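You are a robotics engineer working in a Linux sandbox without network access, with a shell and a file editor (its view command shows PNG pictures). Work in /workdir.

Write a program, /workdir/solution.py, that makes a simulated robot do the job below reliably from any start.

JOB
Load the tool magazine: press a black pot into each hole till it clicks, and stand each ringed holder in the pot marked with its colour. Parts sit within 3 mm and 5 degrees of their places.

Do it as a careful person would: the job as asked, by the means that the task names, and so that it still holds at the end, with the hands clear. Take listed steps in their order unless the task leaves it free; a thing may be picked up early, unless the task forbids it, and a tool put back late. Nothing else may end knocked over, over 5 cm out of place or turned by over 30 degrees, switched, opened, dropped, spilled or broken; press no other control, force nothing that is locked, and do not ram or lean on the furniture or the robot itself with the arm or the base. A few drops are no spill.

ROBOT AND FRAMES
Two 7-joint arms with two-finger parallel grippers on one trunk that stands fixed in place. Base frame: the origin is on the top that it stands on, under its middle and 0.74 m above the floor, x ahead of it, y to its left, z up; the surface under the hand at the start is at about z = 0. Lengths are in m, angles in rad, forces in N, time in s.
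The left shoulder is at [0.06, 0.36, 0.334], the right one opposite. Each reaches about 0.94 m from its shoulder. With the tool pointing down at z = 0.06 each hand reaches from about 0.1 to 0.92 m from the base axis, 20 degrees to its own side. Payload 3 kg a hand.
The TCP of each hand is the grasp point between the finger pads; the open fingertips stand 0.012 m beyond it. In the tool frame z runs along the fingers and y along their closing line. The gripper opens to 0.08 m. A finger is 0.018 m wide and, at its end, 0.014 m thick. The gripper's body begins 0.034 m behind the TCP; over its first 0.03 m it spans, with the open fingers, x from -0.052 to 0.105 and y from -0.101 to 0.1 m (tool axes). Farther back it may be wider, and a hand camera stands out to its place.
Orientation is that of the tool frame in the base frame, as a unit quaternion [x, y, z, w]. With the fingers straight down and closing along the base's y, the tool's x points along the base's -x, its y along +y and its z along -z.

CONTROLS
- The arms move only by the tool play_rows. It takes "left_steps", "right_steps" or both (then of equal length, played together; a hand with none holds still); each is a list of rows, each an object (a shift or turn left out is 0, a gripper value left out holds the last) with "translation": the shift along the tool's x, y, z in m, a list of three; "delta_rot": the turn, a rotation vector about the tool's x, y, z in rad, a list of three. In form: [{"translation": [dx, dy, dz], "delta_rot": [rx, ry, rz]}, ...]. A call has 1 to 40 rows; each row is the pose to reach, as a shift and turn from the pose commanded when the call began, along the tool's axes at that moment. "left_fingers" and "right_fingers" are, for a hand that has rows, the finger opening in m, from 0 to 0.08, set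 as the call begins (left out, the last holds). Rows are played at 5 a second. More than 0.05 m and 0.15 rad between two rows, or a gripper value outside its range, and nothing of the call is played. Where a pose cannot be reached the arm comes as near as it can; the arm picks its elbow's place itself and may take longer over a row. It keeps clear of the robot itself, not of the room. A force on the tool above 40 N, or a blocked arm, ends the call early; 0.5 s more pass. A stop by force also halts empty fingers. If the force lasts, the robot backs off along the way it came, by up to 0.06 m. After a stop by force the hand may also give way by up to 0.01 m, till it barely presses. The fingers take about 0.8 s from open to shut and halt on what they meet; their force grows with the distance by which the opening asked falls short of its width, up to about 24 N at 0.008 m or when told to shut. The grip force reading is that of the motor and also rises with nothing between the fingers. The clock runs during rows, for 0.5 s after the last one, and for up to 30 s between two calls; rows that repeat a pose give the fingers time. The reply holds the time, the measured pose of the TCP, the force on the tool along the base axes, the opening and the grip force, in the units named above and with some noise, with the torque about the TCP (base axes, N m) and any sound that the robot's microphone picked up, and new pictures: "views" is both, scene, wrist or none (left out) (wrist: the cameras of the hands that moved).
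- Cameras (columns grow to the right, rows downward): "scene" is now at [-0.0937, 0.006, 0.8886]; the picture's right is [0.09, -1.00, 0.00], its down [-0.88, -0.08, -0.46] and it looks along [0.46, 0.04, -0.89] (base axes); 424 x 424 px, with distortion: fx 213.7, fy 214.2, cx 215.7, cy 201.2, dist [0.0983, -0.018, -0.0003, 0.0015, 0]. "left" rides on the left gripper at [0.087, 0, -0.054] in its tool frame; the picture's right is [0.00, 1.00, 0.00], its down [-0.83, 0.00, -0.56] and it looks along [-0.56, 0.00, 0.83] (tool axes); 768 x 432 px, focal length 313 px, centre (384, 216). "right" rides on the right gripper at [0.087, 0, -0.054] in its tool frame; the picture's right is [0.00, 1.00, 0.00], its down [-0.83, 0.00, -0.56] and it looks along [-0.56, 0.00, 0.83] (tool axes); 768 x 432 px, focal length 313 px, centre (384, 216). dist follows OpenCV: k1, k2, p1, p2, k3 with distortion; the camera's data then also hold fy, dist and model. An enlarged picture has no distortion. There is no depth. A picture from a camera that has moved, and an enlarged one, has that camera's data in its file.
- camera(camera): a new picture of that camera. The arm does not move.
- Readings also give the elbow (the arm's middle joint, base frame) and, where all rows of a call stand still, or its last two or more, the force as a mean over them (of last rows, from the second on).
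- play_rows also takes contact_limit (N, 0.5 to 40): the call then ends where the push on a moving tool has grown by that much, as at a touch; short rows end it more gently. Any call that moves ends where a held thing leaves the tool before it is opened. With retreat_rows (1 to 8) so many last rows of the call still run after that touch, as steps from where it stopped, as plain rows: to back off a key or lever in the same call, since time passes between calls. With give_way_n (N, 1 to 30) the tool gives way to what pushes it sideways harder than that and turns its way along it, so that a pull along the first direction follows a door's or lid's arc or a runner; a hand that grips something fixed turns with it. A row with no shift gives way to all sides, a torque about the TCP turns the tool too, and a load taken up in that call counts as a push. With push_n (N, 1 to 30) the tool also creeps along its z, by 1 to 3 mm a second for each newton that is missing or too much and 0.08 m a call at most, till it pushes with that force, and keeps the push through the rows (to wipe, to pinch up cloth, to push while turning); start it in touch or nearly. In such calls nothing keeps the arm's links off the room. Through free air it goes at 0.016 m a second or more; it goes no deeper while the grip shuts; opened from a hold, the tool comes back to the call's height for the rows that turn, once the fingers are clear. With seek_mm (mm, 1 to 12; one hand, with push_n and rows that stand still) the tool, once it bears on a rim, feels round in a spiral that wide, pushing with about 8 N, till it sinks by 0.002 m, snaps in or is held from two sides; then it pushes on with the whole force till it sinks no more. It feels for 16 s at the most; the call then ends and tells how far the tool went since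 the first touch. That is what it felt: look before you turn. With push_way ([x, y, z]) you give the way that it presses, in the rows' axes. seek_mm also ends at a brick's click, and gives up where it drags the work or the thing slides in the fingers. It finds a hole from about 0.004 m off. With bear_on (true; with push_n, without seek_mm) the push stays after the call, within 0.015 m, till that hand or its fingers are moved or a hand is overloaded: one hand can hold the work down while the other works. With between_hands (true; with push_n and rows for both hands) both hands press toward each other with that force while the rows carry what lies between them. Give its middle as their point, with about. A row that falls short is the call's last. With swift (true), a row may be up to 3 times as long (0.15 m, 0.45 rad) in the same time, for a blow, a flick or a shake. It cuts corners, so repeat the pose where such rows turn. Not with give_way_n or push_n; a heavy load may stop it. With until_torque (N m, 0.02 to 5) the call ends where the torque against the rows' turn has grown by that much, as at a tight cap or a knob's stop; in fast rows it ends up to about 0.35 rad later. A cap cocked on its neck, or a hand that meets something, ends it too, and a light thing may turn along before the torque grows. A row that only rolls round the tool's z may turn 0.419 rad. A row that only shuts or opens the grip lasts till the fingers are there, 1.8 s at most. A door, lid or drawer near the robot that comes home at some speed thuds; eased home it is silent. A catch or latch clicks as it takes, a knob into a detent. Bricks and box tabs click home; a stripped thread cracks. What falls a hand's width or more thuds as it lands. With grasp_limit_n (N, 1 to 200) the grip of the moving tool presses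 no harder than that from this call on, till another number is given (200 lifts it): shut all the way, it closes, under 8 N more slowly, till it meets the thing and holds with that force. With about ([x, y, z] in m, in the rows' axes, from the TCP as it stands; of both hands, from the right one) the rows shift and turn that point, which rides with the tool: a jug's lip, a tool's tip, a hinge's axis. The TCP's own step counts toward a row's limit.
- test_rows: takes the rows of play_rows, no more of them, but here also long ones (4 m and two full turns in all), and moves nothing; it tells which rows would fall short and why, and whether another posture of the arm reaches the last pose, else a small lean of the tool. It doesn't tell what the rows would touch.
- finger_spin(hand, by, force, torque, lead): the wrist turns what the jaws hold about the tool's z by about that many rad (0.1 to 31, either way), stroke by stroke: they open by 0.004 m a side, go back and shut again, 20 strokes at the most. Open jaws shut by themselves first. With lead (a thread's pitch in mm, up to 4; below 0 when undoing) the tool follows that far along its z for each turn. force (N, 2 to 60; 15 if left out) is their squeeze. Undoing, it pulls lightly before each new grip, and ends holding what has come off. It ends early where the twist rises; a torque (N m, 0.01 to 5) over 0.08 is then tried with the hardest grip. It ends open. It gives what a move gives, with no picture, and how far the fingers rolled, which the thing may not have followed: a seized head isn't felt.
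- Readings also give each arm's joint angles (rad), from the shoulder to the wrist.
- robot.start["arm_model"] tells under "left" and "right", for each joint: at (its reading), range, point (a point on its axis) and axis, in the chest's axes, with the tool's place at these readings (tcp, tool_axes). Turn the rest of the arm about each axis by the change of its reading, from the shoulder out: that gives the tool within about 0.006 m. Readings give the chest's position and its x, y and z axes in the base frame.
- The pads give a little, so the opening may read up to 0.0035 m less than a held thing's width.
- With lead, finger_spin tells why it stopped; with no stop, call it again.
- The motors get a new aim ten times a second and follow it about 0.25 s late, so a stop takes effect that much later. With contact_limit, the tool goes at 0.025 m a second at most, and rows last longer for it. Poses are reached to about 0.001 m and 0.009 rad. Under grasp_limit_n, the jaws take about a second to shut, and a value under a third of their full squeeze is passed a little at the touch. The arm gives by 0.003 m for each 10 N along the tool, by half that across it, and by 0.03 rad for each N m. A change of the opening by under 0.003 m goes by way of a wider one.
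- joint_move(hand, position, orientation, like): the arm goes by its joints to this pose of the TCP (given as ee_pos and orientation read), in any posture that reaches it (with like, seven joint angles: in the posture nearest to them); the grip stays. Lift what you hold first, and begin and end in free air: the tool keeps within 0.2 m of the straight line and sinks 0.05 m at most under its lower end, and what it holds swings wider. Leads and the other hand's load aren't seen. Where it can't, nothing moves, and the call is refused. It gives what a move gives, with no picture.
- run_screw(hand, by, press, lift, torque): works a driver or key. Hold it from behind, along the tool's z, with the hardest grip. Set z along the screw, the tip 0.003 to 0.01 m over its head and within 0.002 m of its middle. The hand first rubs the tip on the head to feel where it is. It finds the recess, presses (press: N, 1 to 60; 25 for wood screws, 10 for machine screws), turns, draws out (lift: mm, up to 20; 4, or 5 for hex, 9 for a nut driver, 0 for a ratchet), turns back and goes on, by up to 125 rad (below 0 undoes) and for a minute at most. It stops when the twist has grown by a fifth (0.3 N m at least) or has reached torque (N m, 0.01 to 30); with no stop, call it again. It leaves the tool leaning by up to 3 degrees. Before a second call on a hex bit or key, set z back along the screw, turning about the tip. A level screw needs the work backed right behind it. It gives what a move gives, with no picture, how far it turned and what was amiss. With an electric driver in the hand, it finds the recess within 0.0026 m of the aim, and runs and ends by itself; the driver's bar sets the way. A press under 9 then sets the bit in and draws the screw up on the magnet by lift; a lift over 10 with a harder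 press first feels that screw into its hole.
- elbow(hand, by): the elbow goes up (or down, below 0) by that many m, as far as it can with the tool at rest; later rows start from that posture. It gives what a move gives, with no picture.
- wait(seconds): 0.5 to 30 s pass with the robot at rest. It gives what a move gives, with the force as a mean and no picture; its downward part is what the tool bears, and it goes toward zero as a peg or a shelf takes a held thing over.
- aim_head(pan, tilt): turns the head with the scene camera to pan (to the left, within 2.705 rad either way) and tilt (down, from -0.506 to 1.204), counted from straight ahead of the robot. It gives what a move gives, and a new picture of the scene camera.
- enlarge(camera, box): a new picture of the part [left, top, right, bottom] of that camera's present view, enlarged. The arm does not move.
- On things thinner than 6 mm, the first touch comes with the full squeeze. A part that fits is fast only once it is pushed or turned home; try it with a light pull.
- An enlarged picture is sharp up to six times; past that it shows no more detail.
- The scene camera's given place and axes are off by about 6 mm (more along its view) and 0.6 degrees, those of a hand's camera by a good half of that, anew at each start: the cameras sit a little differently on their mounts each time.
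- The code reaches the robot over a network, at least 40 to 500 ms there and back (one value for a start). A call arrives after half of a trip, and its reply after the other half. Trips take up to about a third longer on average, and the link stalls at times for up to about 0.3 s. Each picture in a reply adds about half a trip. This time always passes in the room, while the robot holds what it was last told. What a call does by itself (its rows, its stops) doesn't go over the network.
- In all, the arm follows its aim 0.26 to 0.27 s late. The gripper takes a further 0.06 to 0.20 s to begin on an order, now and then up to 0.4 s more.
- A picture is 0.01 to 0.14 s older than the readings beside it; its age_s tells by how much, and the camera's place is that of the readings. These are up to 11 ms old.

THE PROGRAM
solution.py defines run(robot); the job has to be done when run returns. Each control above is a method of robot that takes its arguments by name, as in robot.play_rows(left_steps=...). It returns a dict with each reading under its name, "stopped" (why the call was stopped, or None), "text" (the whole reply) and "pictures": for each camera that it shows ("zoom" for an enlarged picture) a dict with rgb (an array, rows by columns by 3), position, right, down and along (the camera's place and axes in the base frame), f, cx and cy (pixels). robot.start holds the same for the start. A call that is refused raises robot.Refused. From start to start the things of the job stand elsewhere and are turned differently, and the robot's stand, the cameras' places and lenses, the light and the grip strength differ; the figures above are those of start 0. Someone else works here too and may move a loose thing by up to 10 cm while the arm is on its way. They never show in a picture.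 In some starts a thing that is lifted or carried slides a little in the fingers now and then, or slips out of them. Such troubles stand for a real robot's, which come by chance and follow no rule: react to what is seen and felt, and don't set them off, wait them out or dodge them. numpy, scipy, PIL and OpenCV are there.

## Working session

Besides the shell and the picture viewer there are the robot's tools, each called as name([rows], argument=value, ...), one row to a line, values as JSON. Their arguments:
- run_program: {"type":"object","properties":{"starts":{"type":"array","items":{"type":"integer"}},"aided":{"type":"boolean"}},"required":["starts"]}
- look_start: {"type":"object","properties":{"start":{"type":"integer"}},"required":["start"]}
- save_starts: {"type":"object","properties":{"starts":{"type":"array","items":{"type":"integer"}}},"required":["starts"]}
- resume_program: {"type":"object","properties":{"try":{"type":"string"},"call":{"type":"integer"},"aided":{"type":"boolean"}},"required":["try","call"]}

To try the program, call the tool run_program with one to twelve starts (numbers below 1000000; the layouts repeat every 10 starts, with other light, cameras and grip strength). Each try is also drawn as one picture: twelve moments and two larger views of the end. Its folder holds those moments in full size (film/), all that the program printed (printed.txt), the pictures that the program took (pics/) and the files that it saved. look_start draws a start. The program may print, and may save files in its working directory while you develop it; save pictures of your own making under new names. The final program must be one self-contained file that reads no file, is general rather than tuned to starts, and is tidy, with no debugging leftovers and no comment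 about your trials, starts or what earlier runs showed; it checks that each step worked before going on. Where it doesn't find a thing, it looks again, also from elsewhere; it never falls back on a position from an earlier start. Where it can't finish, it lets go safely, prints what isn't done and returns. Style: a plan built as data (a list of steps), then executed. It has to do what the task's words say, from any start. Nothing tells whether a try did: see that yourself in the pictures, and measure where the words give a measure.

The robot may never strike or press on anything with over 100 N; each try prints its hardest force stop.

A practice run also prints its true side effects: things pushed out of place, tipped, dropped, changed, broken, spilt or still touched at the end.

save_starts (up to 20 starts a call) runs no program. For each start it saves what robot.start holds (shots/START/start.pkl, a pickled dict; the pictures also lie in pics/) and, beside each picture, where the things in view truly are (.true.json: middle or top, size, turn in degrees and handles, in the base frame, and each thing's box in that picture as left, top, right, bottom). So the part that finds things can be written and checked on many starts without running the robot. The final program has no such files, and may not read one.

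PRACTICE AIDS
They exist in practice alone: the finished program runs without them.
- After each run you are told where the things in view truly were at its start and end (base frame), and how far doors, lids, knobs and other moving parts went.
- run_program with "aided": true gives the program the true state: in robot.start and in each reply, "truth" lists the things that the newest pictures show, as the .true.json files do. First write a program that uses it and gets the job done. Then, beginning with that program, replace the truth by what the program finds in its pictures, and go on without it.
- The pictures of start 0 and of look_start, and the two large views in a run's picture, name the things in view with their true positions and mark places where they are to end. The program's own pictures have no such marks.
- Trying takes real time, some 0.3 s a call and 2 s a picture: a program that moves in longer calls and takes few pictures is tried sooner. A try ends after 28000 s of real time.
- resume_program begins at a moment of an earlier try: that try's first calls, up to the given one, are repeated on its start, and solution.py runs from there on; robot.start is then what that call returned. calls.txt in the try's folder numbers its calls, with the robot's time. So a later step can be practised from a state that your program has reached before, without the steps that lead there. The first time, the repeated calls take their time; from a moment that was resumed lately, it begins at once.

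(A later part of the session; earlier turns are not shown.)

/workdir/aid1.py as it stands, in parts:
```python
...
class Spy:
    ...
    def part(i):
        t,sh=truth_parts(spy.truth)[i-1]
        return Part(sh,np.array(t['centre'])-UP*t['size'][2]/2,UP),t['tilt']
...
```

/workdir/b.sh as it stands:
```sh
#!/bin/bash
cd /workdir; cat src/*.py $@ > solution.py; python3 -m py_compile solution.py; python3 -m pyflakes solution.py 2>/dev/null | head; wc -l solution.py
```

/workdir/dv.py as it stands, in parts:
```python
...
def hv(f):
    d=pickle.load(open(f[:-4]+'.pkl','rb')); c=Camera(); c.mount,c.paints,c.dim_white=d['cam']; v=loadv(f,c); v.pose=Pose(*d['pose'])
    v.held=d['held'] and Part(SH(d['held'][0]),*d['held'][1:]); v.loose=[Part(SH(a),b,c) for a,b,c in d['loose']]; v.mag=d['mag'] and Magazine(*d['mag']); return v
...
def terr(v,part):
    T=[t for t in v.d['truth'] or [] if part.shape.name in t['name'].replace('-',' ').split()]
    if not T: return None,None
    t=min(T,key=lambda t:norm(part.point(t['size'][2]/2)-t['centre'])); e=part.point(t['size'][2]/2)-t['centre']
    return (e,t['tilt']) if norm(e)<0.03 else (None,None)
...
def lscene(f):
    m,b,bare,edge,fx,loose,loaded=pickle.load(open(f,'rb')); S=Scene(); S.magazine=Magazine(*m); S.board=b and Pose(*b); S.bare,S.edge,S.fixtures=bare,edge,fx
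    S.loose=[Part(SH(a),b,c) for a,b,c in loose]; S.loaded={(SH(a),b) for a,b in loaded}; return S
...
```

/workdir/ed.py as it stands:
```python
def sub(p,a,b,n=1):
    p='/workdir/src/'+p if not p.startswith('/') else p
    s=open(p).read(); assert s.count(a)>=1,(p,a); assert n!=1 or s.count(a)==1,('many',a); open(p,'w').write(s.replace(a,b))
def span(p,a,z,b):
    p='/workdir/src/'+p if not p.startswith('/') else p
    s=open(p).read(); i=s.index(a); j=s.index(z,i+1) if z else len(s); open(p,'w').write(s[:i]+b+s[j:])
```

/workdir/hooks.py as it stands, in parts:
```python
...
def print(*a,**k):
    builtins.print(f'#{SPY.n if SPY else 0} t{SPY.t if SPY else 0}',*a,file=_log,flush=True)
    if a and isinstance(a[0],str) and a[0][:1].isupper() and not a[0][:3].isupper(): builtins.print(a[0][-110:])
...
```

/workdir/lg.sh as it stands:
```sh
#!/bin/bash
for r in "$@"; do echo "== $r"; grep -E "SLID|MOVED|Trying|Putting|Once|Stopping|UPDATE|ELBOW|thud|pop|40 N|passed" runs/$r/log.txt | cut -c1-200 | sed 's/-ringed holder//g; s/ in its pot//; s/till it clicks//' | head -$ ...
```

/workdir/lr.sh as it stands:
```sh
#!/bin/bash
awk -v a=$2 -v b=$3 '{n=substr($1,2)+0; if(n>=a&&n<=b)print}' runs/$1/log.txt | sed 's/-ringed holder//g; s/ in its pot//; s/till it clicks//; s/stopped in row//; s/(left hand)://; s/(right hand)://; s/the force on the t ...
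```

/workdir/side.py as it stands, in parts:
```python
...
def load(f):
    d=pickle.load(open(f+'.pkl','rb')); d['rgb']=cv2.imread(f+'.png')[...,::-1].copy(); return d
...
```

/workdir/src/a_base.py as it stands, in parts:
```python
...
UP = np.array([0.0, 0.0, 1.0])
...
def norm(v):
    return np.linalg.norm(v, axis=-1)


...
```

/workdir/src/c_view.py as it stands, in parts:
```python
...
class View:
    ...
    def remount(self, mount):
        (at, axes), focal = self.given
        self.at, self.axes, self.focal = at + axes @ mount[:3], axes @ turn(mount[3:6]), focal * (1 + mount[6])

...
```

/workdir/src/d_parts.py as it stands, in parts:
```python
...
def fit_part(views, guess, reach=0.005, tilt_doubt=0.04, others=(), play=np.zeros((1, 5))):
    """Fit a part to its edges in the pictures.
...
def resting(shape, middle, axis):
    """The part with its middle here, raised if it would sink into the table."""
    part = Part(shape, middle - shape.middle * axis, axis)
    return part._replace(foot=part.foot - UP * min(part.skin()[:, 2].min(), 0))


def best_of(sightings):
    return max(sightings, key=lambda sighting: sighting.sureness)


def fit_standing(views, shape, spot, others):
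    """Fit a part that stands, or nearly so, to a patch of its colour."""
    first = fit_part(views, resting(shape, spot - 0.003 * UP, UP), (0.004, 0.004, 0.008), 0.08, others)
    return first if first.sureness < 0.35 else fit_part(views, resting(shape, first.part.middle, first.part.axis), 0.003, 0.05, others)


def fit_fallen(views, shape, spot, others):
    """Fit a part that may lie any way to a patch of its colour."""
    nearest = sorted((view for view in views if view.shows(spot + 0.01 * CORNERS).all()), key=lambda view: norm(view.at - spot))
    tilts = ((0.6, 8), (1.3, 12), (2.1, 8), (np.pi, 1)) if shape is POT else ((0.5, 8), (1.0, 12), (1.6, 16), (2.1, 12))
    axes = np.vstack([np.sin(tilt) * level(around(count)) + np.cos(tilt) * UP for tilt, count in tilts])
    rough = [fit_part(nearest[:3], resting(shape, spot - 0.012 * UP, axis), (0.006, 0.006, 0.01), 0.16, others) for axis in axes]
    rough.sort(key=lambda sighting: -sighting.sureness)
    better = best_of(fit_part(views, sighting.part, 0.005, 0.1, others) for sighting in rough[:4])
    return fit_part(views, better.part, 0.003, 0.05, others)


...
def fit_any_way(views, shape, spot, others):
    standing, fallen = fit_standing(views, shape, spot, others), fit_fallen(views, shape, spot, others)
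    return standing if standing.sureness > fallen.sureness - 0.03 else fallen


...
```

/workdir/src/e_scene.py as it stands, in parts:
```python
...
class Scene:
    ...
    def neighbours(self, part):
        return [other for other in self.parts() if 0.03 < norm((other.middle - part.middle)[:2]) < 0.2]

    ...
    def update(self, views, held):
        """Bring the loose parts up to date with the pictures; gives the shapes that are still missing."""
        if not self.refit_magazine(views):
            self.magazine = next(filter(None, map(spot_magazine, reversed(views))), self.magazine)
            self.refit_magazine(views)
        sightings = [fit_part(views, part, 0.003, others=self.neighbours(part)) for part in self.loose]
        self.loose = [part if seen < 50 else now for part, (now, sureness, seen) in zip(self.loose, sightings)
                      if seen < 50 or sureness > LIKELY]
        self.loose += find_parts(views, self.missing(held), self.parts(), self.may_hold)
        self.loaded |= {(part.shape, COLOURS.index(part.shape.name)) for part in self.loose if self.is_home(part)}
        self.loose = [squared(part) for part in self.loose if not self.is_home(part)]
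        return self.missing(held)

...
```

```bash
cd /workdir && cat ed.py && python3 - <<'E'
from ed import *
span('src/d_parts.py','def fit_standing(','def fit_fallen(','''def fit_standing(views, shape, spot, others):
    """Fit a part that stands, or nearly so, to a patch of its colour."""
    sighting = fit_part(views, resting(shape, spot - 0.003 * UP, UP), (0.004, 0.004, 0.008), 0.08, others)
    if sighting.sureness > 0.3:
        sighting = fit_part(views, resting(shape, sighting.part.middle, sighting.part.axis), 0.003, 0.05, others)
        upright = fit_part(views, resting(shape, sighting.part.middle, UP), 0.003, 0.02, others)
        sighting = best_of([upright, sighting])
    return sighting


''')
sub('src/d_parts.py','''    standing, fallen = fit_standing(views, shape, spot, others), fit_fallen(views, shape, spot, others)
''','''    fallen = fit_fallen(views, shape, spot, others)
    standing = best_of(fit_standing(views, shape, at, others) for at in (spot, fallen.part.middle))
''')
E
sed -n '/^def fit_standing/,/^def find_parts/p' src/d_parts.py; ls runs/012_start25 | head -50; grep UPDATE runs/012_start25/log.txt | cut -c1-250
```

```text
def sub(p,a,b,n=1):
    p='/workdir/src/'+p if not p.startswith('/') else p
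    s=open(p).read(); assert s.count(a)>=1,(p,a); assert n!=1 or s.count(a)==1,('many',a); open(p,'w').write(s.replace(a,b))
def span(p,a,z,b):
    p='/workdir/src/'+p if not p.startswith('/') else p
    s=open(p).read(); i=s.index(a); j=s.index(z,i+1) if z else len(s); open(p,'w').write(s[:i]+b+s[j:])
def fit_standing(views, shape, spot, others):
    """Fit a part that stands, or nearly so, to a patch of its colour."""
    first = fit_part(views, resting(shape, spot - 0.003 * UP, UP), (0.004, 0.004, 0.008), 0.08, others)
    return first if first.sureness < 0.35 else fit_part(views, resting(shape, first.part.middle, first.part.axis), 0.003, 0.05, others)


def fit_fallen(views, shape, spot, others):
    """Fit a part that may lie any way to a patch of its colour."""
    nearest = sorted((view for view in views if view.shows(spot + 0.01 * CORNERS).all()), key=lambda view: norm(view.at - spot))
    tilts = ((0.6, 8), (1.3, 12), (2.1, 8), (np.pi, 1)) if shape is POT else ((0.5, 8), (1.0, 12), (1.6, 16), (2.1, 12))
    axes = np.vstack([np.sin(tilt) * level(around(count)) + np.cos(tilt) * UP for tilt, count in tilts])
    rough = [fit_part(nearest[:3], resting(shape, spot - 0.012 * UP, axis), (0.006, 0.006, 0.01), 0.16, others) for axis in axes]
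    rough.sort(key=lambda sighting: -sighting.sureness)
    better = best_of(fit_part(views, sighting.part, 0.005, 0.1, others) for sighting in rough[:4])
    return fit_part(views, better.part, 0.003, 0.05, others)


def find_parts(views, shapes, known, is_free):
0003.pkl
0003.png
0005.pkl
0005.png
0007.pkl
0007.png
0009.pkl
0009.png
0011.pkl
0011.png
0013.pkl
0013.png
0015.pkl
0015.png
0017.pkl
0017.png
0020.pkl
0020.png
0022.pkl
0022.png
0024.pkl
0024.png
0026.pkl
0026.png
0028.pkl
0028.png
0030.pkl
0030.png
0032.pkl
0032.png
0034.pkl
0034.png
0036.pkl
0036.png
0038.pkl
0038.png
0040.pkl
0040.png
0044.pkl
0044.png
0046.pkl
0046.png
0052.pkl
0052.png
0054.pkl
0054.png
0056.pkl
0056.png
0058.pkl
0058.png
#34 t55.9 UPDATE missing [] 8 views 4.4s [('pot', [0.688, -0.212, 0.03], 149)]
#377 t532.2 UPDATE missing [] 4 views 0.6s [('pot', [0.688, -0.212, 0.03], 149)]
#388 t551.6 UPDATE missing [] 4 views 1.0s [('pot', [0.688, -0.212, 0.03], 149)]
#399 t572.1 UPDATE missing ['orange'] 4 views 2.2s [('pot', [0.688, -0.212, 0.03], 149)]
#417 t602.6 UPDATE missing ['orange'] 13 views 3.3s [('pot', [0.687, -0.212, 0.031], 149)]
#426 t619.7 UPDATE missing ['orange'] 17 views 15.1s [('pot', [0.687, -0.21, 0.032], 149)]
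#444 t662.6 UPDATE missing ['orange'] 26 views 19.4s [('pot', [0.687, -0.21, 0.032], 148)]
#473 t730.9 UPDATE missing ['orange'] 4 views 0.6s [('pot', [0.687, -0.21, 0.032], 148)]
#491 t759.7 UPDATE missing ['orange'] 13 views 5.8s [('pot', [0.686, -0.211, 0.031], 148)]
#500 t780.9 UPDATE missing ['orange'] 17 views 15.1s [('pot', [0.686, -0.21, 0.032], 148)]
#518 t822.7 UPDATE missing ['orange'] 26 views 20.5s [('pot', [0.686, -0.21, 0.032], 147)]Traceback (most recent call last):
  File "<stdin>", line 2, in <module>
  File "/workdir/ed.py", line 6, in span
    s=open(p).read(); i=s.index(a); j=s.index(z,i+1) if z else len(s); open(p,'w').write(s[:i]+b+s[j:])
      ~~~~^^^
FileNotFoundError: [Errno 2] No such file or directory: '/workdir/src/src/d_parts.py'
```

```bash
cd /workdir && python3 - <<'E'
from ed import *
span('d_parts.py','def fit_standing(','def fit_fallen(','''def fit_standing(views, shape, spot, others):
    """Fit a part that stands, or nearly so, to a patch of its colour."""
    sighting = fit_part(views, resting(shape, spot - 0.003 * UP, UP), (0.004, 0.004, 0.008), 0.08, others)
    if sighting.sureness > 0.3:
        sighting = fit_part(views, resting(shape, sighting.part.middle, sighting.part.axis), 0.003, 0.05, others)
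        upright = fit_part(views, resting(shape, sighting.part.middle, UP), 0.003, 0.02, others)
        sighting = best_of([upright, sighting])
    return sighting


''')
sub('d_parts.py','''    standing, fallen = fit_standing(views, shape, spot, others), fit_fallen(views, shape, spot, others)
    return standing if standing.sureness > fallen.sureness - 0.03 else fallen
''','''    fallen = fit_fallen(views, shape, spot, others)
    standing = best_of(fit_standing(views, shape, at, others) for at in (spot, fallen.part.middle))
    return standing if standing.sureness > fallen.sureness - 0.03 else fallen


def fit_again(views, part, others):
    """Fit a known part to new pictures; one that seemed to have fallen may turn out to stand."""
    sighting = fit_part(views, part, 0.003, others=others)
    return best_of([sighting, fit_standing(views, part.shape, part.middle, others)]) if part.tilt > 0.3 else sighting
''')
sub('e_scene.py','''[fit_part(views, part, 0.003, others=self.neighbours(part)) for part in self.loose]''','''[fit_again(views, part, self.neighbours(part)) for part in self.loose]''')
E
cat > t20.py <<'E'
exec(open('dv.py').read())
# initial detection offline for hooks runs
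for R in sys.argv[1:]:
    R='runs/'+R+'/'
    sc=sorted(glob.glob(R+'scene*.pk'))[0]; n=int(sc[-7:-3]); S=lscene(sc); S.loose=[]
    fs=[f for f in sorted(glob.glob(R+'0*.png')) if int(f[-8:-4])<=n]
    vs=[hv(f) for f in fs]
    ov=[]
    for side in('left','right'):
        mine=[v for v in vs if v.d['side']==side]
        later=[f for f in sorted(glob.glob(R+'0*.png')) if int(f[-8:-4])>n and pickle.load(open(f[:-4]+'.pkl','rb'))['side']==side]
        cam=hv(later[0]).camera
        for v in mine[:4]: v.camera=cam; v.remount(cam.mount); ov.append(v)
    t=time.time(); miss=S.update(ov,[])
    print(R,[m.name for m in miss],round(time.time()-t,1),[(p.shape.name,p.foot.round(3).tolist(),round(np.degrees(p.tilt))) for p in S.loose if p.tilt>.1 or p.foot[2]>.012])
    es=[terr(ov[-1],p)[0] for p in S.loose]; print('   maxerr',np.abs([e for e in es if e is not None]).max(0).round(4))
E
python3 t20.py 012_start25 012_start20 012_start24 012_start27 012_start28 012_start29 011_start1 011_start2 011_start3 011_start6
```

```text
runs/012_start25/ [] 3.5 []
   maxerr [0.0018 0.0012 0.0014]
runs/012_start20/ [] 4.1 [('pink', [0.614, 0.329, 0.003], 11)]
   maxerr [0.0013 0.0015 0.0031]
runs/012_start24/ [] 4.1 []
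   maxerr [0.0012 0.0022 0.0029]
runs/012_start27/ [] 3.6 []
   maxerr [0.0011 0.0018 0.002 ]
runs/012_start28/ [] 3.6 []
   maxerr [0.0017 0.0011 0.0021]
runs/012_start29/ [] 3.7 []
   maxerr [0.0014 0.0015 0.0021]
runs/011_start1/ [] 3.3 []
   maxerr [0.0021 0.0012 0.0018]
runs/011_start2/ [] 5.5 []
   maxerr [0.0013 0.0015 0.0015]
runs/011_start3/ [] 6.2 [('red', [0.598, 0.528, 0.02], 90)]
   maxerr [0.0012 0.0012 0.0018]
runs/011_start6/ [] 5.3 [('yellow', [0.403, 0.386, 0.023], 94)]
   maxerr [0.0008 0.0017 0.0015]
```

```bash
cd /workdir && cat > t21.py <<'E'
exec(open('dv.py').read())
for R,n,c in (('012_start25',368,'orange'),('012_start25',464,'pink'),('012_start28',513,'blue')):
    v=hv(f'runs/{R}/{n:04d}.png'); P=[p for p in v.loose if p.shape.name==c][0]
    oth=[p for p in v.loose if .03<norm((p.middle-P.middle)[:2])<.2]
    s=fit_part([v],P,(0.004,0.004,0.003),others=oth); print(R,n,c,round(s.sureness,2),s.seen,terr(v,s.part))
E
python3 t21.py; ./b.sh hooks.py
```

```text
012_start25 368 orange 0.82 44.0 (array([ 0.00058524, -0.00142557, -0.0014864 ]), 0)
012_start25 464 pink 0.72 48.0 (array([-0.0005268 , -0.00034569,  0.00177964]), 0)
012_start28 513 blue 0.67 53.0 (array([-0.00061207,  0.00152955,  0.00145272]), 0)
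1748 solution.py
```

run_program(starts=[20,25,28,29,33,36], aided=true)

```text
start 20: the program ran to its end; ended at 635 s after 412 calls; force stops 0; side effects: none; picture: runs/014_start20/film.png
truly, at the start (base frame, m): tool magazine middle [0.431, 0.031, 0.025], turned 92.0 degrees; red-ringed holder middle [0.344, 0.319, 0.057], turned 37.0 degrees; teal-ringed holder middle [0.358, 0.49, 0.057], turned -139.0 degrees; yellow-ringed holder middle [0.658, 0.415, 0.053], turned 133.0 degrees; purple-ringed holder middle [0.629, 0.496, 0.064], turned 95.0 degrees; green-ringed holder middle [0.634, 0.25, 0.058], turned 92.0 degrees; orange-ringed holder middle [0.354, 0.218, 0.056], turned 102.0 degrees; blue-ringed holder middle [0.563, 0.32, 0.064], turned 90.0 degrees; pink-ringed holder middle [0.624, 0.329, 0.053], turned -95.0 degrees; white-ringed holder middle [0.203, 0.351, 0.05], turned 16.0 degrees; magazine pot middle [0.628, -0.317, 0.013], turned 88.0 degrees; magazine pot middle [0.563, -0.24, 0.018], turned 90.0 degrees; magazine pot middle [0.425, -0.421, 0.013], turned -29.0 degrees; magazine pot middle [0.328, -0.164, 0.013], turned 170.0 degrees; magazine pot middle [0.495, -0.24, 0.018], turned 90.0 degrees; magazine pot middle [0.495, -0.172, 0.018], turned 90.0 degrees
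truly, at the end (base frame, m): tool magazine middle [0.431, 0.031, 0.025], turned 92.0 degrees; red-ringed holder middle [0.535, 0.035, 0.091], turned 37.0 degrees; teal-ringed holder middle [0.509, 0.101, 0.091], turned -139.0 degrees; yellow-ringed holder middle [0.445, 0.135, 0.087], turned 133.0 degrees; purple-ringed holder middle [0.375, 0.12, 0.098], turned 95.0 degrees; green-ringed holder middle [0.331, 0.064, 0.092], turned 42.0 degrees; orange-ringed holder middle [0.334, -0.008, 0.09], turned 101.0 degrees; blue-ringed holder middle [0.381, -0.062, 0.092], turned 90.0 degrees; pink-ringed holder middle [0.453, -0.072, 0.085], turned -95.0 degrees; white-ringed holder middle [0.514, -0.034, 0.084], turned 35.0 degrees; magazine pot middle [0.453, -0.072, 0.041], turned 87.0 degrees; magazine pot middle [0.333, -0.008, 0.041], turned 91.0 degrees; magazine pot middle [0.514, -0.034, 0.041], turned -19.0 degrees; magazine pot middle [0.446, 0.135, 0.041], turned 171.0 degrees; magazine pot middle [0.331, 0.064, 0.041], turned 89.0 degrees; magazine pot middle [0.536, 0.035, 0.041], turned 91.0 degrees
The magazine is loaded.

start 25: the program ran to its end; ended at 821 s after 481 calls; force stops 0; side effects: mag holder white on the floor; picture: runs/014_start25/film.png
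truly, at the start (base frame, m): tool magazine middle [0.487, 0.089, 0.025], turned 92.0 degrees; red-ringed holder middle [0.615, 0.554, 0.057], turned -90.0 degrees; teal-ringed holder middle [0.613, 0.302, 0.063], turned 90.0 degrees; yellow-ringed holder middle [0.679, 0.51, 0.053], turned 30.0 degrees; purple-ringed holder middle [0.382, 0.507, 0.064], turned 39.0 degrees; green-ringed holder middle [0.692, 0.26, 0.058], turned -125.0 degrees; orange-ringed holder middle [0.278, 0.336, 0.056], turned 61.0 degrees; blue-ringed holder middle [0.554, 0.566, 0.058], turned 101.0 degrees; pink-ringed holder middle [0.37, 0.284, 0.051], turned -62.0 degrees; white-ringed holder middle [0.688, 0.387, 0.05], turned -128.0 degrees; magazine pot middle [0.613, -0.258, 0.018], turned 90.0 degrees; magazine pot middle [0.68, -0.127, 0.013], turned -146.0 degrees; magazine pot middle [0.694, -0.207, 0.013], turned 113.0 degrees; magazine pot middle [0.703, -0.284, 0.013], turned 165.0 degrees; magazine pot middle [0.35, -0.249, 0.013], turned -82.0 degrees; magazine pot middle [0.362, -0.149, 0.013], turned -142.0 degrees
truly, at the end (base frame, m): tool magazine middle [0.487, 0.089, 0.025], turned 92.0 degrees; red-ringed holder middle [0.592, 0.092, 0.091], turned -90.0 degrees; teal-ringed holder middle [0.565, 0.158, 0.091], turned 90.0 degrees; yellow-ringed holder middle [0.501, 0.192, 0.087], turned 27.0 degrees; purple-ringed holder middle [0.431, 0.177, 0.098], turned 38.0 degrees; green-ringed holder middle [0.387, 0.121, 0.092], turned -125.0 degrees; orange-ringed holder middle [0.389, 0.049, 0.09], turned -18.0 degrees; blue-ringed holder middle [0.437, -0.004, 0.092], turned 101.0 degrees; pink-ringed holder middle [0.508, -0.014, 0.085], turned -143.0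 degrees; magazine pot middle [0.387, 0.121, 0.041], turned 89.0 degrees; magazine pot middle [0.565, 0.159, 0.041], turned -152.0 degrees; magazine pot middle [0.389, 0.049, 0.041], turned 113.0 degrees; magazine pot middle [0.508, -0.014, 0.041], turned 166.0 degrees; magazine pot middle [0.431, 0.178, 0.041], turned -81.0 degrees; magazine pot middle [0.502, 0.193, 0.041], turned -142.0 degrees; magazine pot middle [0.437, -0.004, 0.041], turned 17.0 degrees
g again: press a pot into the teal hole till it clicks (the pot part is not quite where it was thought to be).
Trying again: stand the white-ringed holder in its pot (the white part slipped from the fingers).
Putting off: stand the white-ringed holder in its pot (its part was not found).
Putting off: stand the white-ringed holder in its pot (its part was not found).
Not done: stand the white-ringed holder in its pot.

start 28: the program ran to its end; ended at 688 s after 417 calls; force stops 0; side effects: none; picture: runs/014_start28/film.png
truly, at the start (base frame, m): tool magazine middle [0.505, 0.09, 0.025], turned 90.0 degrees; red-ringed holder middle [0.545, 0.438, 0.063], turned 90.0 degrees; teal-ringed holder middle [0.465, 0.521, 0.057], turned 24.0 degrees; yellow-ringed holder middle [0.626, 0.558, 0.053], turned 9.0 degrees; purple-ringed holder middle [0.37, 0.372, 0.064], turned 63.0 degrees; green-ringed holder middle [0.69, 0.074, 0.058], turned -55.0 degrees; orange-ringed holder middle [0.556, 0.515, 0.056], turned -158.0 degrees; blue-ringed holder middle [0.347, 0.299, 0.058], turned 41.0 degrees; pink-ringed holder middle [0.477, 0.302, 0.057], turned 90.0 degrees; white-ringed holder middle [0.685, 0.283, 0.05], turned -99.0 degrees; magazine pot middle [0.583, -0.34,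 0.013], turned -4.0 degrees; magazine pot middle [0.388, -0.103, 0.013], turned -170.0 degrees; magazine pot middle [0.663, -0.33, 0.013], turned -32.0 degrees; magazine pot middle [0.675, -0.13, 0.013], turned -52.0 degrees; magazine pot middle [0.545, -0.19, 0.018], turned 90.0 degrees; magazine pot middle [0.363, -0.237, 0.013], turned 69.0 degrees
truly, at the end (base frame, m): tool magazine middle [0.505, 0.09, 0.025], turned 90.0 degrees; red-ringed holder middle [0.61, 0.09, 0.091], turned 92.0 degrees; teal-ringed holder middle [0.585, 0.158, 0.091], turned 24.0 degrees; yellow-ringed holder middle [0.523, 0.193, 0.087], turned 27.0 degrees; purple-ringed holder middle [0.453, 0.181, 0.098], turned 63.0 degrees; green-ringed holder middle [0.406, 0.126, 0.092], turned -58.0 degrees; orange-ringed holder middle [0.406, 0.054, 0.09], turned 146.0 degrees; blue-ringed holder middle [0.452, -0.001, 0.092], turned -17.0 degrees; pink-ringed holder middle [0.523, -0.014, 0.085], turned 80.0 degrees; white-ringed holder middle [0.585, 0.022, 0.084], turned -91.0 degrees; magazine pot middle [0.452, -0.001, 0.041], turned -4.0 degrees; magazine pot middle [0.523, 0.193, 0.041], turned -171.0 degrees; magazine pot middle [0.523, -0.013, 0.041], turned -32.0 degrees; magazine pot middle [0.585, 0.157, 0.041], turned -134.0 degrees; magazine pot middle [0.453, 0.181, 0.041], turned 90.0 degrees; magazine pot middle [0.406, 0.126, 0.041], turned 78.0 degrees
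Trying again: press a pot into the red hole till it clicks (the pot part did not go home).
Trying again: press a pot into the red hole till it clicks (the pot part did not go home).
The magazine is loaded.

start 29: the program ran to its end; ended at 743 s after 470 calls; force stops 2, the hardest at 40 N; side effects: none; picture: runs/014_start29/film.png
truly, at the start (base frame, m): tool magazine middle [0.505, 0.09, 0.025], turned 90.0 degrees; red-ringed holder middle [0.39, 0.312, 0.057], turned 67.0 degrees; teal-ringed holder middle [0.556, 0.539, 0.057], turned 4.0 degrees; yellow-ringed holder middle [0.641, 0.534, 0.053], turned 86.0 degrees; purple-ringed holder middle [0.696, 0.335, 0.064], turned -91.0 degrees; green-ringed holder middle [0.389, 0.53, 0.058], turned -173.0 degrees; orange-ringed holder middle [0.477, 0.438, 0.062], turned 90.0 degrees; blue-ringed holder middle [0.613, 0.37, 0.064], turned 90.0 degrees; pink-ringed holder middle [0.477, 0.302, 0.057], turned 90.0 degrees; white-ringed holder middle [0.331, 0.405, 0.05], turned 171.0 degrees; magazine pot middle [0.715, 0.029, 0.013], turned 156.0 degrees; magazine pot middle [0.613, -0.19, 0.018], turned 90.0 degrees; magazine pot middle [0.621, -0.36, 0.013], turned -169.0 degrees; magazine pot middle [0.691, -0.23, 0.013], turned 14.0 degrees; magazine pot middle [0.545, -0.19, 0.018], turned 90.0 degrees; magazine pot middle [0.686, -0.158, 0.013], turned 4.0 degrees
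truly, at the end (base frame, m): tool magazine middle [0.505, 0.09, 0.025], turned 90.0 degrees; red-ringed holder middle [0.61, 0.09, 0.091], turned 68.0 degrees; teal-ringed holder middle [0.585, 0.158, 0.091], turned 4.0 degrees; yellow-ringed holder middle [0.523, 0.194, 0.087], turned 86.0 degrees; purple-ringed holder middle [0.452, 0.181, 0.098], turned -91.0 degrees; green-ringed holder middle [0.406, 0.126, 0.092], turned 62.0 degrees; orange-ringed holder middle [0.406, 0.054, 0.09], turned 70.0 degrees; blue-ringed holder middle [0.452, -0.001, 0.092], turned 90.0 degrees; pink-ringed holder middle [0.523, -0.013, 0.085], turned 90.0 degrees; white-ringed holder middle [0.585, 0.022, 0.084], turned -169.0 degrees; magazine pot middle [0.61, 0.09, 0.041], turned 156.0 degrees; magazine pot middle [0.406, 0.126, 0.041], turned 90.0 degrees; magazine pot middle [0.585, 0.023, 0.041], turned -169.0 degrees; magazine pot middle [0.452, -0.001, 0.041], turned 14.0 degrees; magazine pot middle [0.452, 0.181, 0.041], turned 90.0 degrees; magazine pot middle [0.406, 0.054, 0.041], turned 4.0 degrees
 passed its limit at 40 N (the readings are from after the stop); the commanded pose is now the measured one).
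 passed its limit at 40 N (the readings are from after the stop); the commanded pose is now the measured one).
Once more (the green part slipped from the fingers).
Putting off: stand the green-ringed holder in its pot (there is no room for the hand).
Putting off: stand the green-ringed holder in its pot (there is no room for the hand).
Putting off: stand the green-ringed holder in its pot (there is no room for the hand).
Putting off: stand the green-ringed holder in its pot (there is no room for the hand).
Putting off: stand the green-ringed holder in its pot (there is no room for the hand).
 left arm was stopped in row 35 (left hand): the arm was blocked; the commanded pose is now the measured one).
Once more (the green part slipped from the fingers).
The magazine is loaded.

start 33: the program ran to its end; ended at 1138 s after 668 calls; force stops 0; side effects: none; picture: runs/014_start33/film.png
truly, at the start (base frame, m): tool magazine middle [0.505, 0.09, 0.025], turned 90.0 degrees; red-ringed holder middle [0.601, 0.585, 0.02], turned 177.0 degrees; teal-ringed holder middle [0.683, 0.214, 0.057], turned -95.0 degrees; yellow-ringed holder middle [0.286, 0.358, 0.053], turned 76.0 degrees; purple-ringed holder middle [0.693, 0.462, 0.064], turned -147.0 degrees; green-ringed holder middle [0.695, 0.141, 0.058], turned 178.0 degrees; orange-ringed holder middle [0.477, 0.438, 0.062], turned 90.0 degrees; blue-ringed holder middle [0.69, 0.388, 0.058], turned -30.0 degrees; pink-ringed holder middle [0.372, 0.267, 0.051], turned 90.0 degrees; white-ringed holder middle [0.347, 0.497, 0.05], turned 177.0 degrees; magazine pot middle [0.509, -0.359, 0.013], turned 97.0 degrees; magazine pot middle [0.613, -0.19, 0.018], turned 90.0 degrees; magazine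 pot middle [0.698, -0.064, 0.013], turned -119.0 degrees; magazine pot middle [0.545, -0.258, 0.018], turned 90.0 degrees; magazine pot middle [0.372, -0.125, 0.013], turned -84.0 degrees; magazine pot middle [0.649, -0.344, 0.013], turned -165.0 degrees
truly, at the end (base frame, m): tool magazine middle [0.505, 0.09, 0.025], turned 90.0 degrees; red-ringed holder middle [0.601, 0.585, 0.02], turned 177.0 degrees; teal-ringed holder middle [0.585, 0.158, 0.091], turned -96.0 degrees; yellow-ringed holder middle [0.523, 0.194, 0.087], turned 117.0 degrees; purple-ringed holder middle [0.452, 0.181, 0.098], turned -148.0 degrees; green-ringed holder middle [0.406, 0.126, 0.092], turned 68.0 degrees; orange-ringed holder middle [0.407, 0.054, 0.09], turned 90.0 degrees; blue-ringed holder middle [0.452, -0.001, 0.092], turned -30.0 degrees; pink-ringed holder middle [0.524, -0.013, 0.085], turned 91.0 degrees; white-ringed holder middle [0.585, 0.023, 0.084], turned 178.0 degrees; magazine pot middle [0.523, -0.013, 0.041], turned 97.0 degrees; magazine pot middle [0.406, 0.054, 0.041], turned 90.0 degrees; magazine pot middle [0.585, 0.158, 0.041], turned 170.0 degrees; magazine pot middle [0.453, -0.001, 0.041], turned 90.0 degrees; magazine pot middle [0.523, 0.194, 0.041], turned -85.0 degrees; magazine pot middle [0.585, 0.023, 0.041], turned -165.0 degrees
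Trying again: stand the red-ringed holder in its pot (the red part is no longer where it was).
Trying again: stand the red-ringed holder in its pot (the red part is no longer where it was).
Trying again: stand the red-ringed holder in its pot (the red part is no longer where it was).
Putting off: stand the red-ringed holder in its pot (its part was not found).
Trying again: stand the teal-ringed holder in its pot (the teal part did not stay in its place).
Putting off: stand the red-ringed holder in its pot (its part was not found).
Putting off: stand the red-ringed holder in its pot (its part was not found).
Putting off: stand the red-ringed holder in its pot (its part was not found).
Putting off: stand the red-ringed holder in its pot (its part was not found).
Putting off: stand the red-ringed holder in its pot (its part was not found).
Putting off: stand the red-ringed holder in its pot (its part was not found).
Trying again: stand the pink-ringed holder in its pot (the pink part did not stay in its place).
Putting off: stand the red-ringed holder in its pot (its part was not found).
Putting off: stand the red-ringed holder in its pot (its part was not found).
Putting off: stand the red-ringed holder in its pot (its part was not found).
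Not done: stand the red-ringed holder in its pot.

start 36: the program ran to its end; ended at 669 s after 419 calls; force stops 0; side effects: none; picture: runs/014_start36/film.png
truly, at the start (base frame, m): tool magazine middle [0.495, 0.08, 0.025], turned 90.0 degrees; red-ringed holder middle [0.284, 0.365, 0.057], turned -7.0 degrees; teal-ringed holder middle [0.613, 0.302, 0.063], turned 90.0 degrees; yellow-ringed holder middle [0.351, 0.381, 0.019], turned -105.0 degrees; purple-ringed holder middle [0.691, 0.286, 0.064], turned -61.0 degrees; green-ringed holder middle [0.6, 0.503, 0.058], turned -138.0 degrees; orange-ringed holder middle [0.362, 0.339, 0.056], turned -26.0 degrees; blue-ringed holder middle [0.519, 0.525, 0.058], turned -28.0 degrees; pink-ringed holder middle [0.682, 0.145, 0.051], turned -174.0 degrees; white-ringed holder middle [0.687, 0.493, 0.05], turned -106.0 degrees; magazine pot middle [0.686, -0.163, 0.013], turned 69.0 degrees; magazine pot middle [0.613, -0.19, 0.018], turned 90.0 degrees; magazine pot middle [0.691, -0.018, 0.013], turned 90.0 degrees; magazine pot middle [0.709, -0.302, 0.013], turned 93.0 degrees; magazine pot middle [0.381, -0.25, 0.013], turned 151.0 degrees; magazine pot middle [0.545, -0.122, 0.018], turned 90.0 degrees
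truly, at the end (base frame, m): tool magazine middle [0.495, 0.08, 0.025], turned 90.0 degrees; red-ringed holder middle [0.599, 0.08, 0.091], turned -7.0 degrees; teal-ringed holder middle [0.574, 0.148, 0.091], turned 101.0 degrees; yellow-ringed holder middle [0.513, 0.184, 0.087], turned 59.0 degrees; purple-ringed holder middle [0.442, 0.17, 0.098], turned -61.0 degrees; green-ringed holder middle [0.396, 0.115, 0.092], turned -138.0 degrees; orange-ringed holder middle [0.396, 0.044, 0.09], turned -16.0 degrees; blue-ringed holder middle [0.442, -0.011, 0.092], turned -28.0 degrees; pink-ringed holder middle [0.513, -0.024, 0.085], turned 168.0 degrees; white-ringed holder middle [0.575, 0.013, 0.084], turned -106.0 degrees; magazine pot middle [0.396, 0.044, 0.041], turned 69.0 degrees; magazine pot middle [0.442, 0.171, 0.041], turned 90.0 degrees; magazine pot middle [0.6, 0.081, 0.041], turned 91.0 degrees; magazine pot middle [0.513, -0.023, 0.041], turned 94.0 degrees; magazine pot middle [0.396, 0.116, 0.041], turned 151.0 degrees; magazine pot middle [0.575, 0.148, 0.041], turned 90.0 degrees
Putting off: stand the yellow-ringed holder in its pot (there is no room for the hand).
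Putting off: stand the yellow-ringed holder in its pot (there is no room for the hand).
Putting off: stand the yellow-ringed holder in its pot (there is no room for the hand).
The magazine is loaded.
```

```bash
cd /workdir; N=40 ./lg.sh 014_start25 014_start29 014_start33 014_start28
```

```text
== 014_start25
#34 t55.8 UPDATE missing [] 8 views 9.6s [('pot', [0.679, -0.126, 0.002], 6)]
#55 t88.2 Trying again: press a pot into the teal hole  (the pot part is not quite where it was thought to be).
#247 t358.4 SLID yellow [-0.  0.  8.] [0.502, 0.193, 0.11] tilt 0 op 0.0168 tcp [0.502 0.192 0.138]
#361 t531.6 SLID white [-265.   38.  872.] [0.962, 0.335, -0.72] tilt 90 op 0.0 tcp [0.728 0.211 0.17 ]
#361 t531.6     thud, thud stopped in row 11 (left hand): the held thing left the tool;  F [-0.3, -2.7, -0.8] tcp [0.7285 0.2109 0.1705]
#362 t532.8 SLID white [-150.   63.   -1.] [1.081, 0.452, -0.72] tilt 90 op 0.0 tcp [0.729 0.214 0.17 ]
#362 t532.8 Trying again: stand the white (the white part slipped from the fingers).
#363 t534.0 MOVED white [1.081, 0.452, -0.72] [1.119, 0.491, -0.72] 90 tcp [0.729 0.214 0.17 ]
#372 t546.6 UPDATE missing ['white'] 4 views 7.2s []
#390 t579.1 UPDATE missing ['white'] 13 views 10.0s []
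#399 t604.4 UPDATE missing ['white'] 17 views 16.2s []
#417 t644.5 UPDATE missing ['white'] 26 views 17.5s []
#417 t644.5 Putting off: stand the white (its part was not found).
#426 t675.8 UPDATE missing ['white'] 4 views 4.3s []
#444 t707.8 UPDATE missing ['white'] 13 views 7.8s []
#453 t730.7 UPDATE missing ['white'] 17 views 10.0s []
#471 t768.9 UPDATE missing ['white'] 26 views 23.5s []
#471 t768.9 Putting off: stand the white (its part was not found).
seeks 2
== 014_start29
#34 t57.9 UPDATE missing [] 8 views 8.7s []
#279 t414.5 SLID green [ 8. -1. -2.] [0.407, 0.126, 0.111] tilt 6 op 0.0118 tcp [0.409 0.119 0.159]
#279 t414.5     None stopped in row 36 (left hand): the force on the tool passed   F [-0.8, -0.8, 0.6] tcp [0.4087 0.1186 0.1594]
#279 t414.5 Trying again: stand the green (the left arm was stopped in row 36 (left hand): the force on the tool passed its limit at 40 N (the readings are from after the stop
#289 t429.5 UPDATE missing [] 4 views 0.3s []
#290 t436.3 SLID green [ 6. -0. -4.] [0.407, 0.127, 0.112] tilt 8 op 0.0118 tcp [0.409 0.118 0.153]
#290 t436.3     None stopped in row 26 (left hand): the force on the tool passed   F [-0.3, -0.9, -1.3] tcp [0.4088 0.1179 0.1527]
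#290 t436.3 Trying again: stand the green (the left arm was stopped in row 26 (left hand): the force on the tool passed its limit at 40 N (the readings are from after the stop
#295 t445.7 SLID green [-91.   5. 233.] [0.53, 0.52, 0.02] tilt 90 op 0.0001 tcp [0.534 0.515 0.311]
#295 t445.7     thud stopped in row 7 (left hand): the held thing left the tool;   F [0.4, -1.0, -0.3] tcp [0.5339 0.5154 0.3107]
#296 t446.8 Once more (the green part slipped from the fingers).
#305 t457.5 UPDATE missing [] 4 views 3.3s [('green', [0.473, 0.514, 0.02], 90)]
#305 t457.5 Putting off: stand the green (there is no room for the hand).
#322 t490.0 Putting off: stand the green (there is no room for the hand).
#339 t516.0 Putting off: stand the green (there is no room for the hand).
#357 t542.1 Putting off: stand the green (there is no room for the hand).
#393 t599.3 Putting off: stand the green (there is no room for the hand).
#401 t612.3 UPDATE missing [] 4 views 0.5s [('green', [0.473, 0.515, 0.02], 90)]
#413 t639.5 Trying again: stand the green (the left arm was stopped in row 35 (left hand): the arm was blocked; the commanded pose is now the measured one).
#417 t653.9 SLID green [-235.   37.  183.] [0.487, 0.539, 0.017] tilt 100 op 0.0013 tcp [0.39  0.502 0.31 ]
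#417 t653.9     thud   F [0.6, -0.2, 0.6] tcp [0.39   0.5024 0.3098]
#417 t653.9 Once more (the green part slipped from the fingers).
#418 t654.9 MOVED green [0.487, 0.539, 0.017] [0.49, 0.539, 0.016] 100 tcp [0.39  0.502 0.31 ]
#426 t662.3 UPDATE missing [] 4 views 1.8s [('green', [0.437, 0.519, 0.028], 101)]
seeks 3
== 014_start33
#34 t55.7 UPDATE missing [] 8 views 14.9s [('red', [0.597, 0.528, 0.021], 91)]
#79 t121.0 MOVED magazine pot [0.409, -0.065, 0.013] [0.407, -0.062, 0.014] 0 tcp [ 0.406 -0.064  0.031]
#240 t339.4 Trying again: stand the red (the red part is no longer where it was).
#250 t354.6 UPDATE missing [] 4 views 3.4s [('red', [0.598, 0.528, 0.021], 91)]
#256 t369.2 Trying again: stand the red (the red part is no longer where it was).
#266 t385.5 UPDATE missing [] 4 views 4.4s [('red', [0.598, 0.528, 0.021], 91)]
#272 t401.5 Trying again: stand the red (the red part is no longer where it was).
#282 t417.8 UPDATE missing ['red'] 4 views 8.4s []
#300 t454.2 UPDATE missing ['red'] 13 views 8.9s []
#309 t478.3 UPDATE missing ['red'] 17 views 7.6s []
#327 t512.3 UPDATE missing ['red'] 26 views 8.5s []
#327 t512.3 Putting off: stand the red (its part was not found).
#347 t549.9 Trying again: stand the teal (the teal part did not stay in its place).
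#356 t562.8 UPDATE missing ['red'] 4 views 8.7s []
#374 t598.1 UPDATE missing ['red'] 13 views 10.4s []
#383 t622.0 UPDATE missing ['red'] 17 views 13.2s []
#401 t659.2    ELBOW [0.3018, -0.3286, 0.5539] [0.2473, -0.2658, 0.584] model [ 0.22  -0.233  0.589] q [0.304, 0.454, 0.415, 1.731, -0.208, 1.0, -1.803] moved [ 0.5 -0.1  0.2] None 1.6
#402 t659.2 UPDATE missing ['red'] 26 views 3.0s []
#402 t659.2 Putting off: stand the red (its part was not found).
#421 t701.1 Putting off: stand the red (its part was not found).
#440 t726.0 Putting off: stand the red (its part was not found).
#467 t761.1 Putting off: stand the red (its part was not found).
#484 t788.8 Putting off: stand the red (its part was not found).
#503 t816.8 Putting off: stand the red (its part was not found).
#523 t845.6 Trying again: stand the pink (the pink part did not stay in its place).
#532 t859.2 UPDATE missing ['red'] 4 views 11.1s []
#550 t897.8 UPDATE missing ['red'] 13 views 8.6s []
#559 t920.4 UPDATE missing ['red'] 17 views 7.5s []
#577 t954.9 UPDATE missing ['red'] 26 views 2.4s []
#577 t954.9 Putting off: stand the red (its part was not found).
#603 t1002.4 Putting off: stand the red (its part was not found).
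#611 t1014.2 UPDATE missing ['red'] 4 views 5.7s []
#629 t1046.6 UPDATE missing ['red'] 13 views 3.9s []
#638 t1064.8 UPDATE missing ['red'] 17 views 6.9s []
#656 t1098.4    ELBOW [0.3284, -0.3501, 0.5229] [0.2481, -0.268, 0.5837] model [ 0.22  -0.233  0.589] q [0.293, 0.456, 0.431, 1.733, -0.222, 1.0, -1.792] moved [0.  0.4 0.2] None 1.8
#657 t1098.4 UPDATE missing ['red'] 26 views 6.8s []
#657 t1098.4 Putting off: stand the red (its part was not found).
#660 t1116.1    ELBOW [0.1874, 0.1643, 0.5618] [0.2209, 0.2597, 0.6027] model [0.23  0.283 0.602] q [-2.442, -0.368, 2.827, 1.684, 0.302, 1.628, 0.316] moved [-0.3 -0.1  0. ] None 1.9
seeks 6
== 014_start28
#34 t61.3 UPDATE missing [] 8 views 5.7s []
#57 t97.0 Trying again: press a pot into the red hole  (the pot part did not go home).
#67 t110.3 Trying again: press a pot into the red hole  (the pot part did not go home).
#280 t430.4 MOVED yellow [0.626, 0.558, 0.053] [0.627, 0.561, 0.053] 3 tcp [0.626 0.562 0.073]
#339 t542.7 SLID orange [-1.  0.  2.] [0.404, 0.056, 0.122] tilt 0 op 0.0396 tcp [0.408 0.056 0.108]
seeks 4
```

```bash
cd /workdir && ./lr.sh 014_start25 348 362; echo; ./lr.sh 014_start29 265 296; echo; ./lr.sh 014_start29 401 417; echo; ./lr.sh 014_start33 234 241;  ./lr.sh 014_start33 328 347
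```

```text
#350 t514.6 measure [ 0.5087 -0.0144 0.0366] [0.78, 0.87] err [ 0.7 -0.4 2.6] tilt 0.0/0
#350 t514.6 CHOOSE white 8 left [0.688 0.386 0.001] tilt 0 lean 0 h 0.064 head 0.35 cost 0.0 1.0s
#352 t519.1 measure [0.6885 0.3861 0. ] [0.78, 0.79] err [ 0.5 -0.9 0. ] tilt 0.0/0
#354 t520.4 measure [0.6891 0.3864 0. ] [0.83, 0.79] err [ 1.1 -0.6 0. ] tilt 0.0/0
#356 t523.4 measure [0.6887 0.3862 0. ] [0.8, 0.69] err [ 0.7 -0.8 0. ] tilt 0.0/0
#360 t527.7 load [-0.9 -0.7 67.6] [ 0.004 -0. -1. ] [0.55] op 0.0172 err [ 0.8 -1.1 -0.3] tilt 0.1/0
#361 t531.6 SLID white [-265. 38. 872.] [0.962, 0.335, -0.72] tilt 90 op 0.0 tcp [0.728 0.211 0.17 ]
#361 t531.6 thud, thud 11 the held thing left the tool; F [-0.3, -2.7, -0.8] tcp [0.7285 0.2109 0.1705]
#362 t532.8 SLID white [-150. 63. -1.] [1.081, 0.452, -0.72] tilt 90 op 0.0 tcp [0.729 0.214 0.17 ]
#362 t532.8 Trying again: stand the white (the white part slipped from the fingers).

#265 t387.9 None 13 changed F [0.4, -1.4, -2.3] tcp [0.4529 0.1815 0.1296]
#268 t390.6 measure [0.453 0.1817 0.0337] [0.77, 0.75] err [ 1. 0.7 -0.3] tilt 0.0/0
#268 t390.6 CHOOSE green 4 left [0.389 0.531 0.001] tilt 0 lean 48 h 0.037 head 0.7 cost 0.0 1.2s
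#270 t395.7 measure [0.388 0.5302 0.0005] [0.79, 0.74] err [-1. 0.2 0.5] tilt 0.0/0
#272 t397.2 measure [0.3882 0.5303 0.0004] [0.83, 0.81] err [-0.8 0.3 0.4] tilt 0.0/0
#274 t400.1 measure [0.3887 0.5307 0. ] [0.8, 0.75] err [-0.3 0.7 0. ] tilt 0.0/0
#278 t405.1 load [-27.4 0. 29.9] [ 0.74 -0. -0.673] [0.28, 0.32] op 0.0119 err [ 0. -0.3 73.2] tilt 0.1/0
#279 t414.5 SLID green [ 8. -1. -2.] [0.407, 0.126, 0.111] tilt 6 op 0.0118 tcp [0.409 0.119 0.159]
#279 t414.5 None 36 passed F [-0.8, -0.8, 0.6] tcp [0.4087 0.1186 0.1594]
#279 t414.5 Trying again: stand the green (the left arm was 36 passed its limit at 40 N (the readings are from after the stop); the commanded pose is now the measured one).
#289 t429.5 UPDATE missing [] 4 views 0.3s []
#290 t436.3 SLID green [ 6. -0. -4.] [0.407, 0.127, 0.112] tilt 8 op 0.0118 tcp [0.409 0.118 0.153]
#290 t436.3 None 26 passed F [-0.3, -0.9, -1.3] tcp [0.4088 0.1179 0.1527]
#290 t436.3 Trying again: stand the green (the left arm was 26 passed its limit at 40 N (the readings are from after the stop); the commanded pose is now the measured one).
#295 t445.7 SLID green [-91. 5. 233.] [0.53, 0.52, 0.02] tilt 90 op 0.0001 tcp [0.534 0.515 0.311]
#295 t445.7 thud 7 the held thing left the tool; F [0.4, -1.0, -0.3] tcp [0.5339 0.5154 0.3107]
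#296 t446.8 Once more (the green part slipped from the fingers).

#401 t612.3 UPDATE missing [] 4 views 0.5s [('green', [0.473, 0.515, 0.02], 90)]
#401 t612.3 CHOOSE green 4 left [0.473 0.515 0.02 ] tilt 90 lean 70 h 0.065 head -3.05 cost 1.6 2.2s
#404 t621.5 measure [0.4724 0.5146 0.0195] [0.8, 0.8] err [ 0.1 0.5 -1.4] tilt 90.9/90
#406 t623.2 measure [0.4729 0.5145 0.0205] [0.81, 0.73] err [ 0.6 0.6 -0.4] tilt 90.9/90
#408 t626.1 measure [0.4731 0.5145 0.0202] [0.75, 0.58] err [ 0.7 0.6 -0.2] tilt 90.4/90
#412 t630.5 load [-51.5 0.4 43.8] [ 0.794 0. -0.608] [0.19, 0.65] op 0.0236 err [ 1.5 -0.5 -3. ] tilt 72.9/58
#413 t639.5 None 35 the arm was blocked; the comm F [0.3, -0.3, -2.7] tcp [0.4028 0.1262 0.1631]
#413 t639.5 Trying again: stand the green (the left arm was 35 the arm was blocked; the commanded pose is now the measured one).
#417 t653.9 SLID green [-235. 37. 183.] [0.487, 0.539, 0.017] tilt 100 op 0.0013 tcp [0.39 0.502 0.31 ]
#417 t653.9 thud F [0.6, -0.2, 0.6] tcp [0.39 0.5024 0.3098]
#417 t653.9 Once more (the green part slipped from the fingers).

#236 t334.7 measure [0.5965 0.5273 0.0206] [0.64, 0.6] err [-0.6 -0.8 -0.3] tilt 90.9/90
#238 t336.5 measure [0.5966 0.5267 0.0204] [0.62, 0.53] err [-0.6 -1.5 -1.1] tilt 91.4/90
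#240 t339.4 Trying again: stand the red (the red part is no longer where it was).
#330 t530.8 measure [0.6832 0.2135 0. ] [0.75, 0.77] err [ 0.2 -0.5 0. ] tilt 0.0/0
#332 t531.9 measure [0.6837 0.213 0. ] [0.8, 0.77] err [ 0.7 -1. 0. ] tilt 0.0/0
#334 t534.9 measure [0.6834 0.2132 0. ] [0.77, 0.66] err [ 0.4 -0.8 0. ] tilt 0.0/0
#338 t539.2 load [ 0.8 0.1 85.4] [ 0.001 -0. -1. ] [0.75] op 0.0146 err [ 0.7 -0.7 -0.5] tilt 0.1/0
#340 t541.3 load [ 0.8 0.4 85.1] [ 0.001 -0.001 -1. ] [0.66] op 0.0146 err [ 0.7 -0.1 0.4] tilt 0.0/0
#342 t543.1 lined 1 [0.585 0.158 0.034] tcp [0.5855 0.1573 0.119 ] off [ 0. 0.6 33.8] q [ 0.11 0.31 0.26 2.17 -0.13 0.67 -0.07]
#343 t546.4 None 13 changed F [0.6, 2.0, -2.4] tcp [0.5856 0.1566 0.1195]
#347 t549.9 measure [0.5882 0.1556 0.0333] [0.64, 0.67] err [ 3.2 -2.4 -0.7] tilt 0.0/0
#347 t549.9 Trying again: stand the teal (the teal part did not stay in its place).
```

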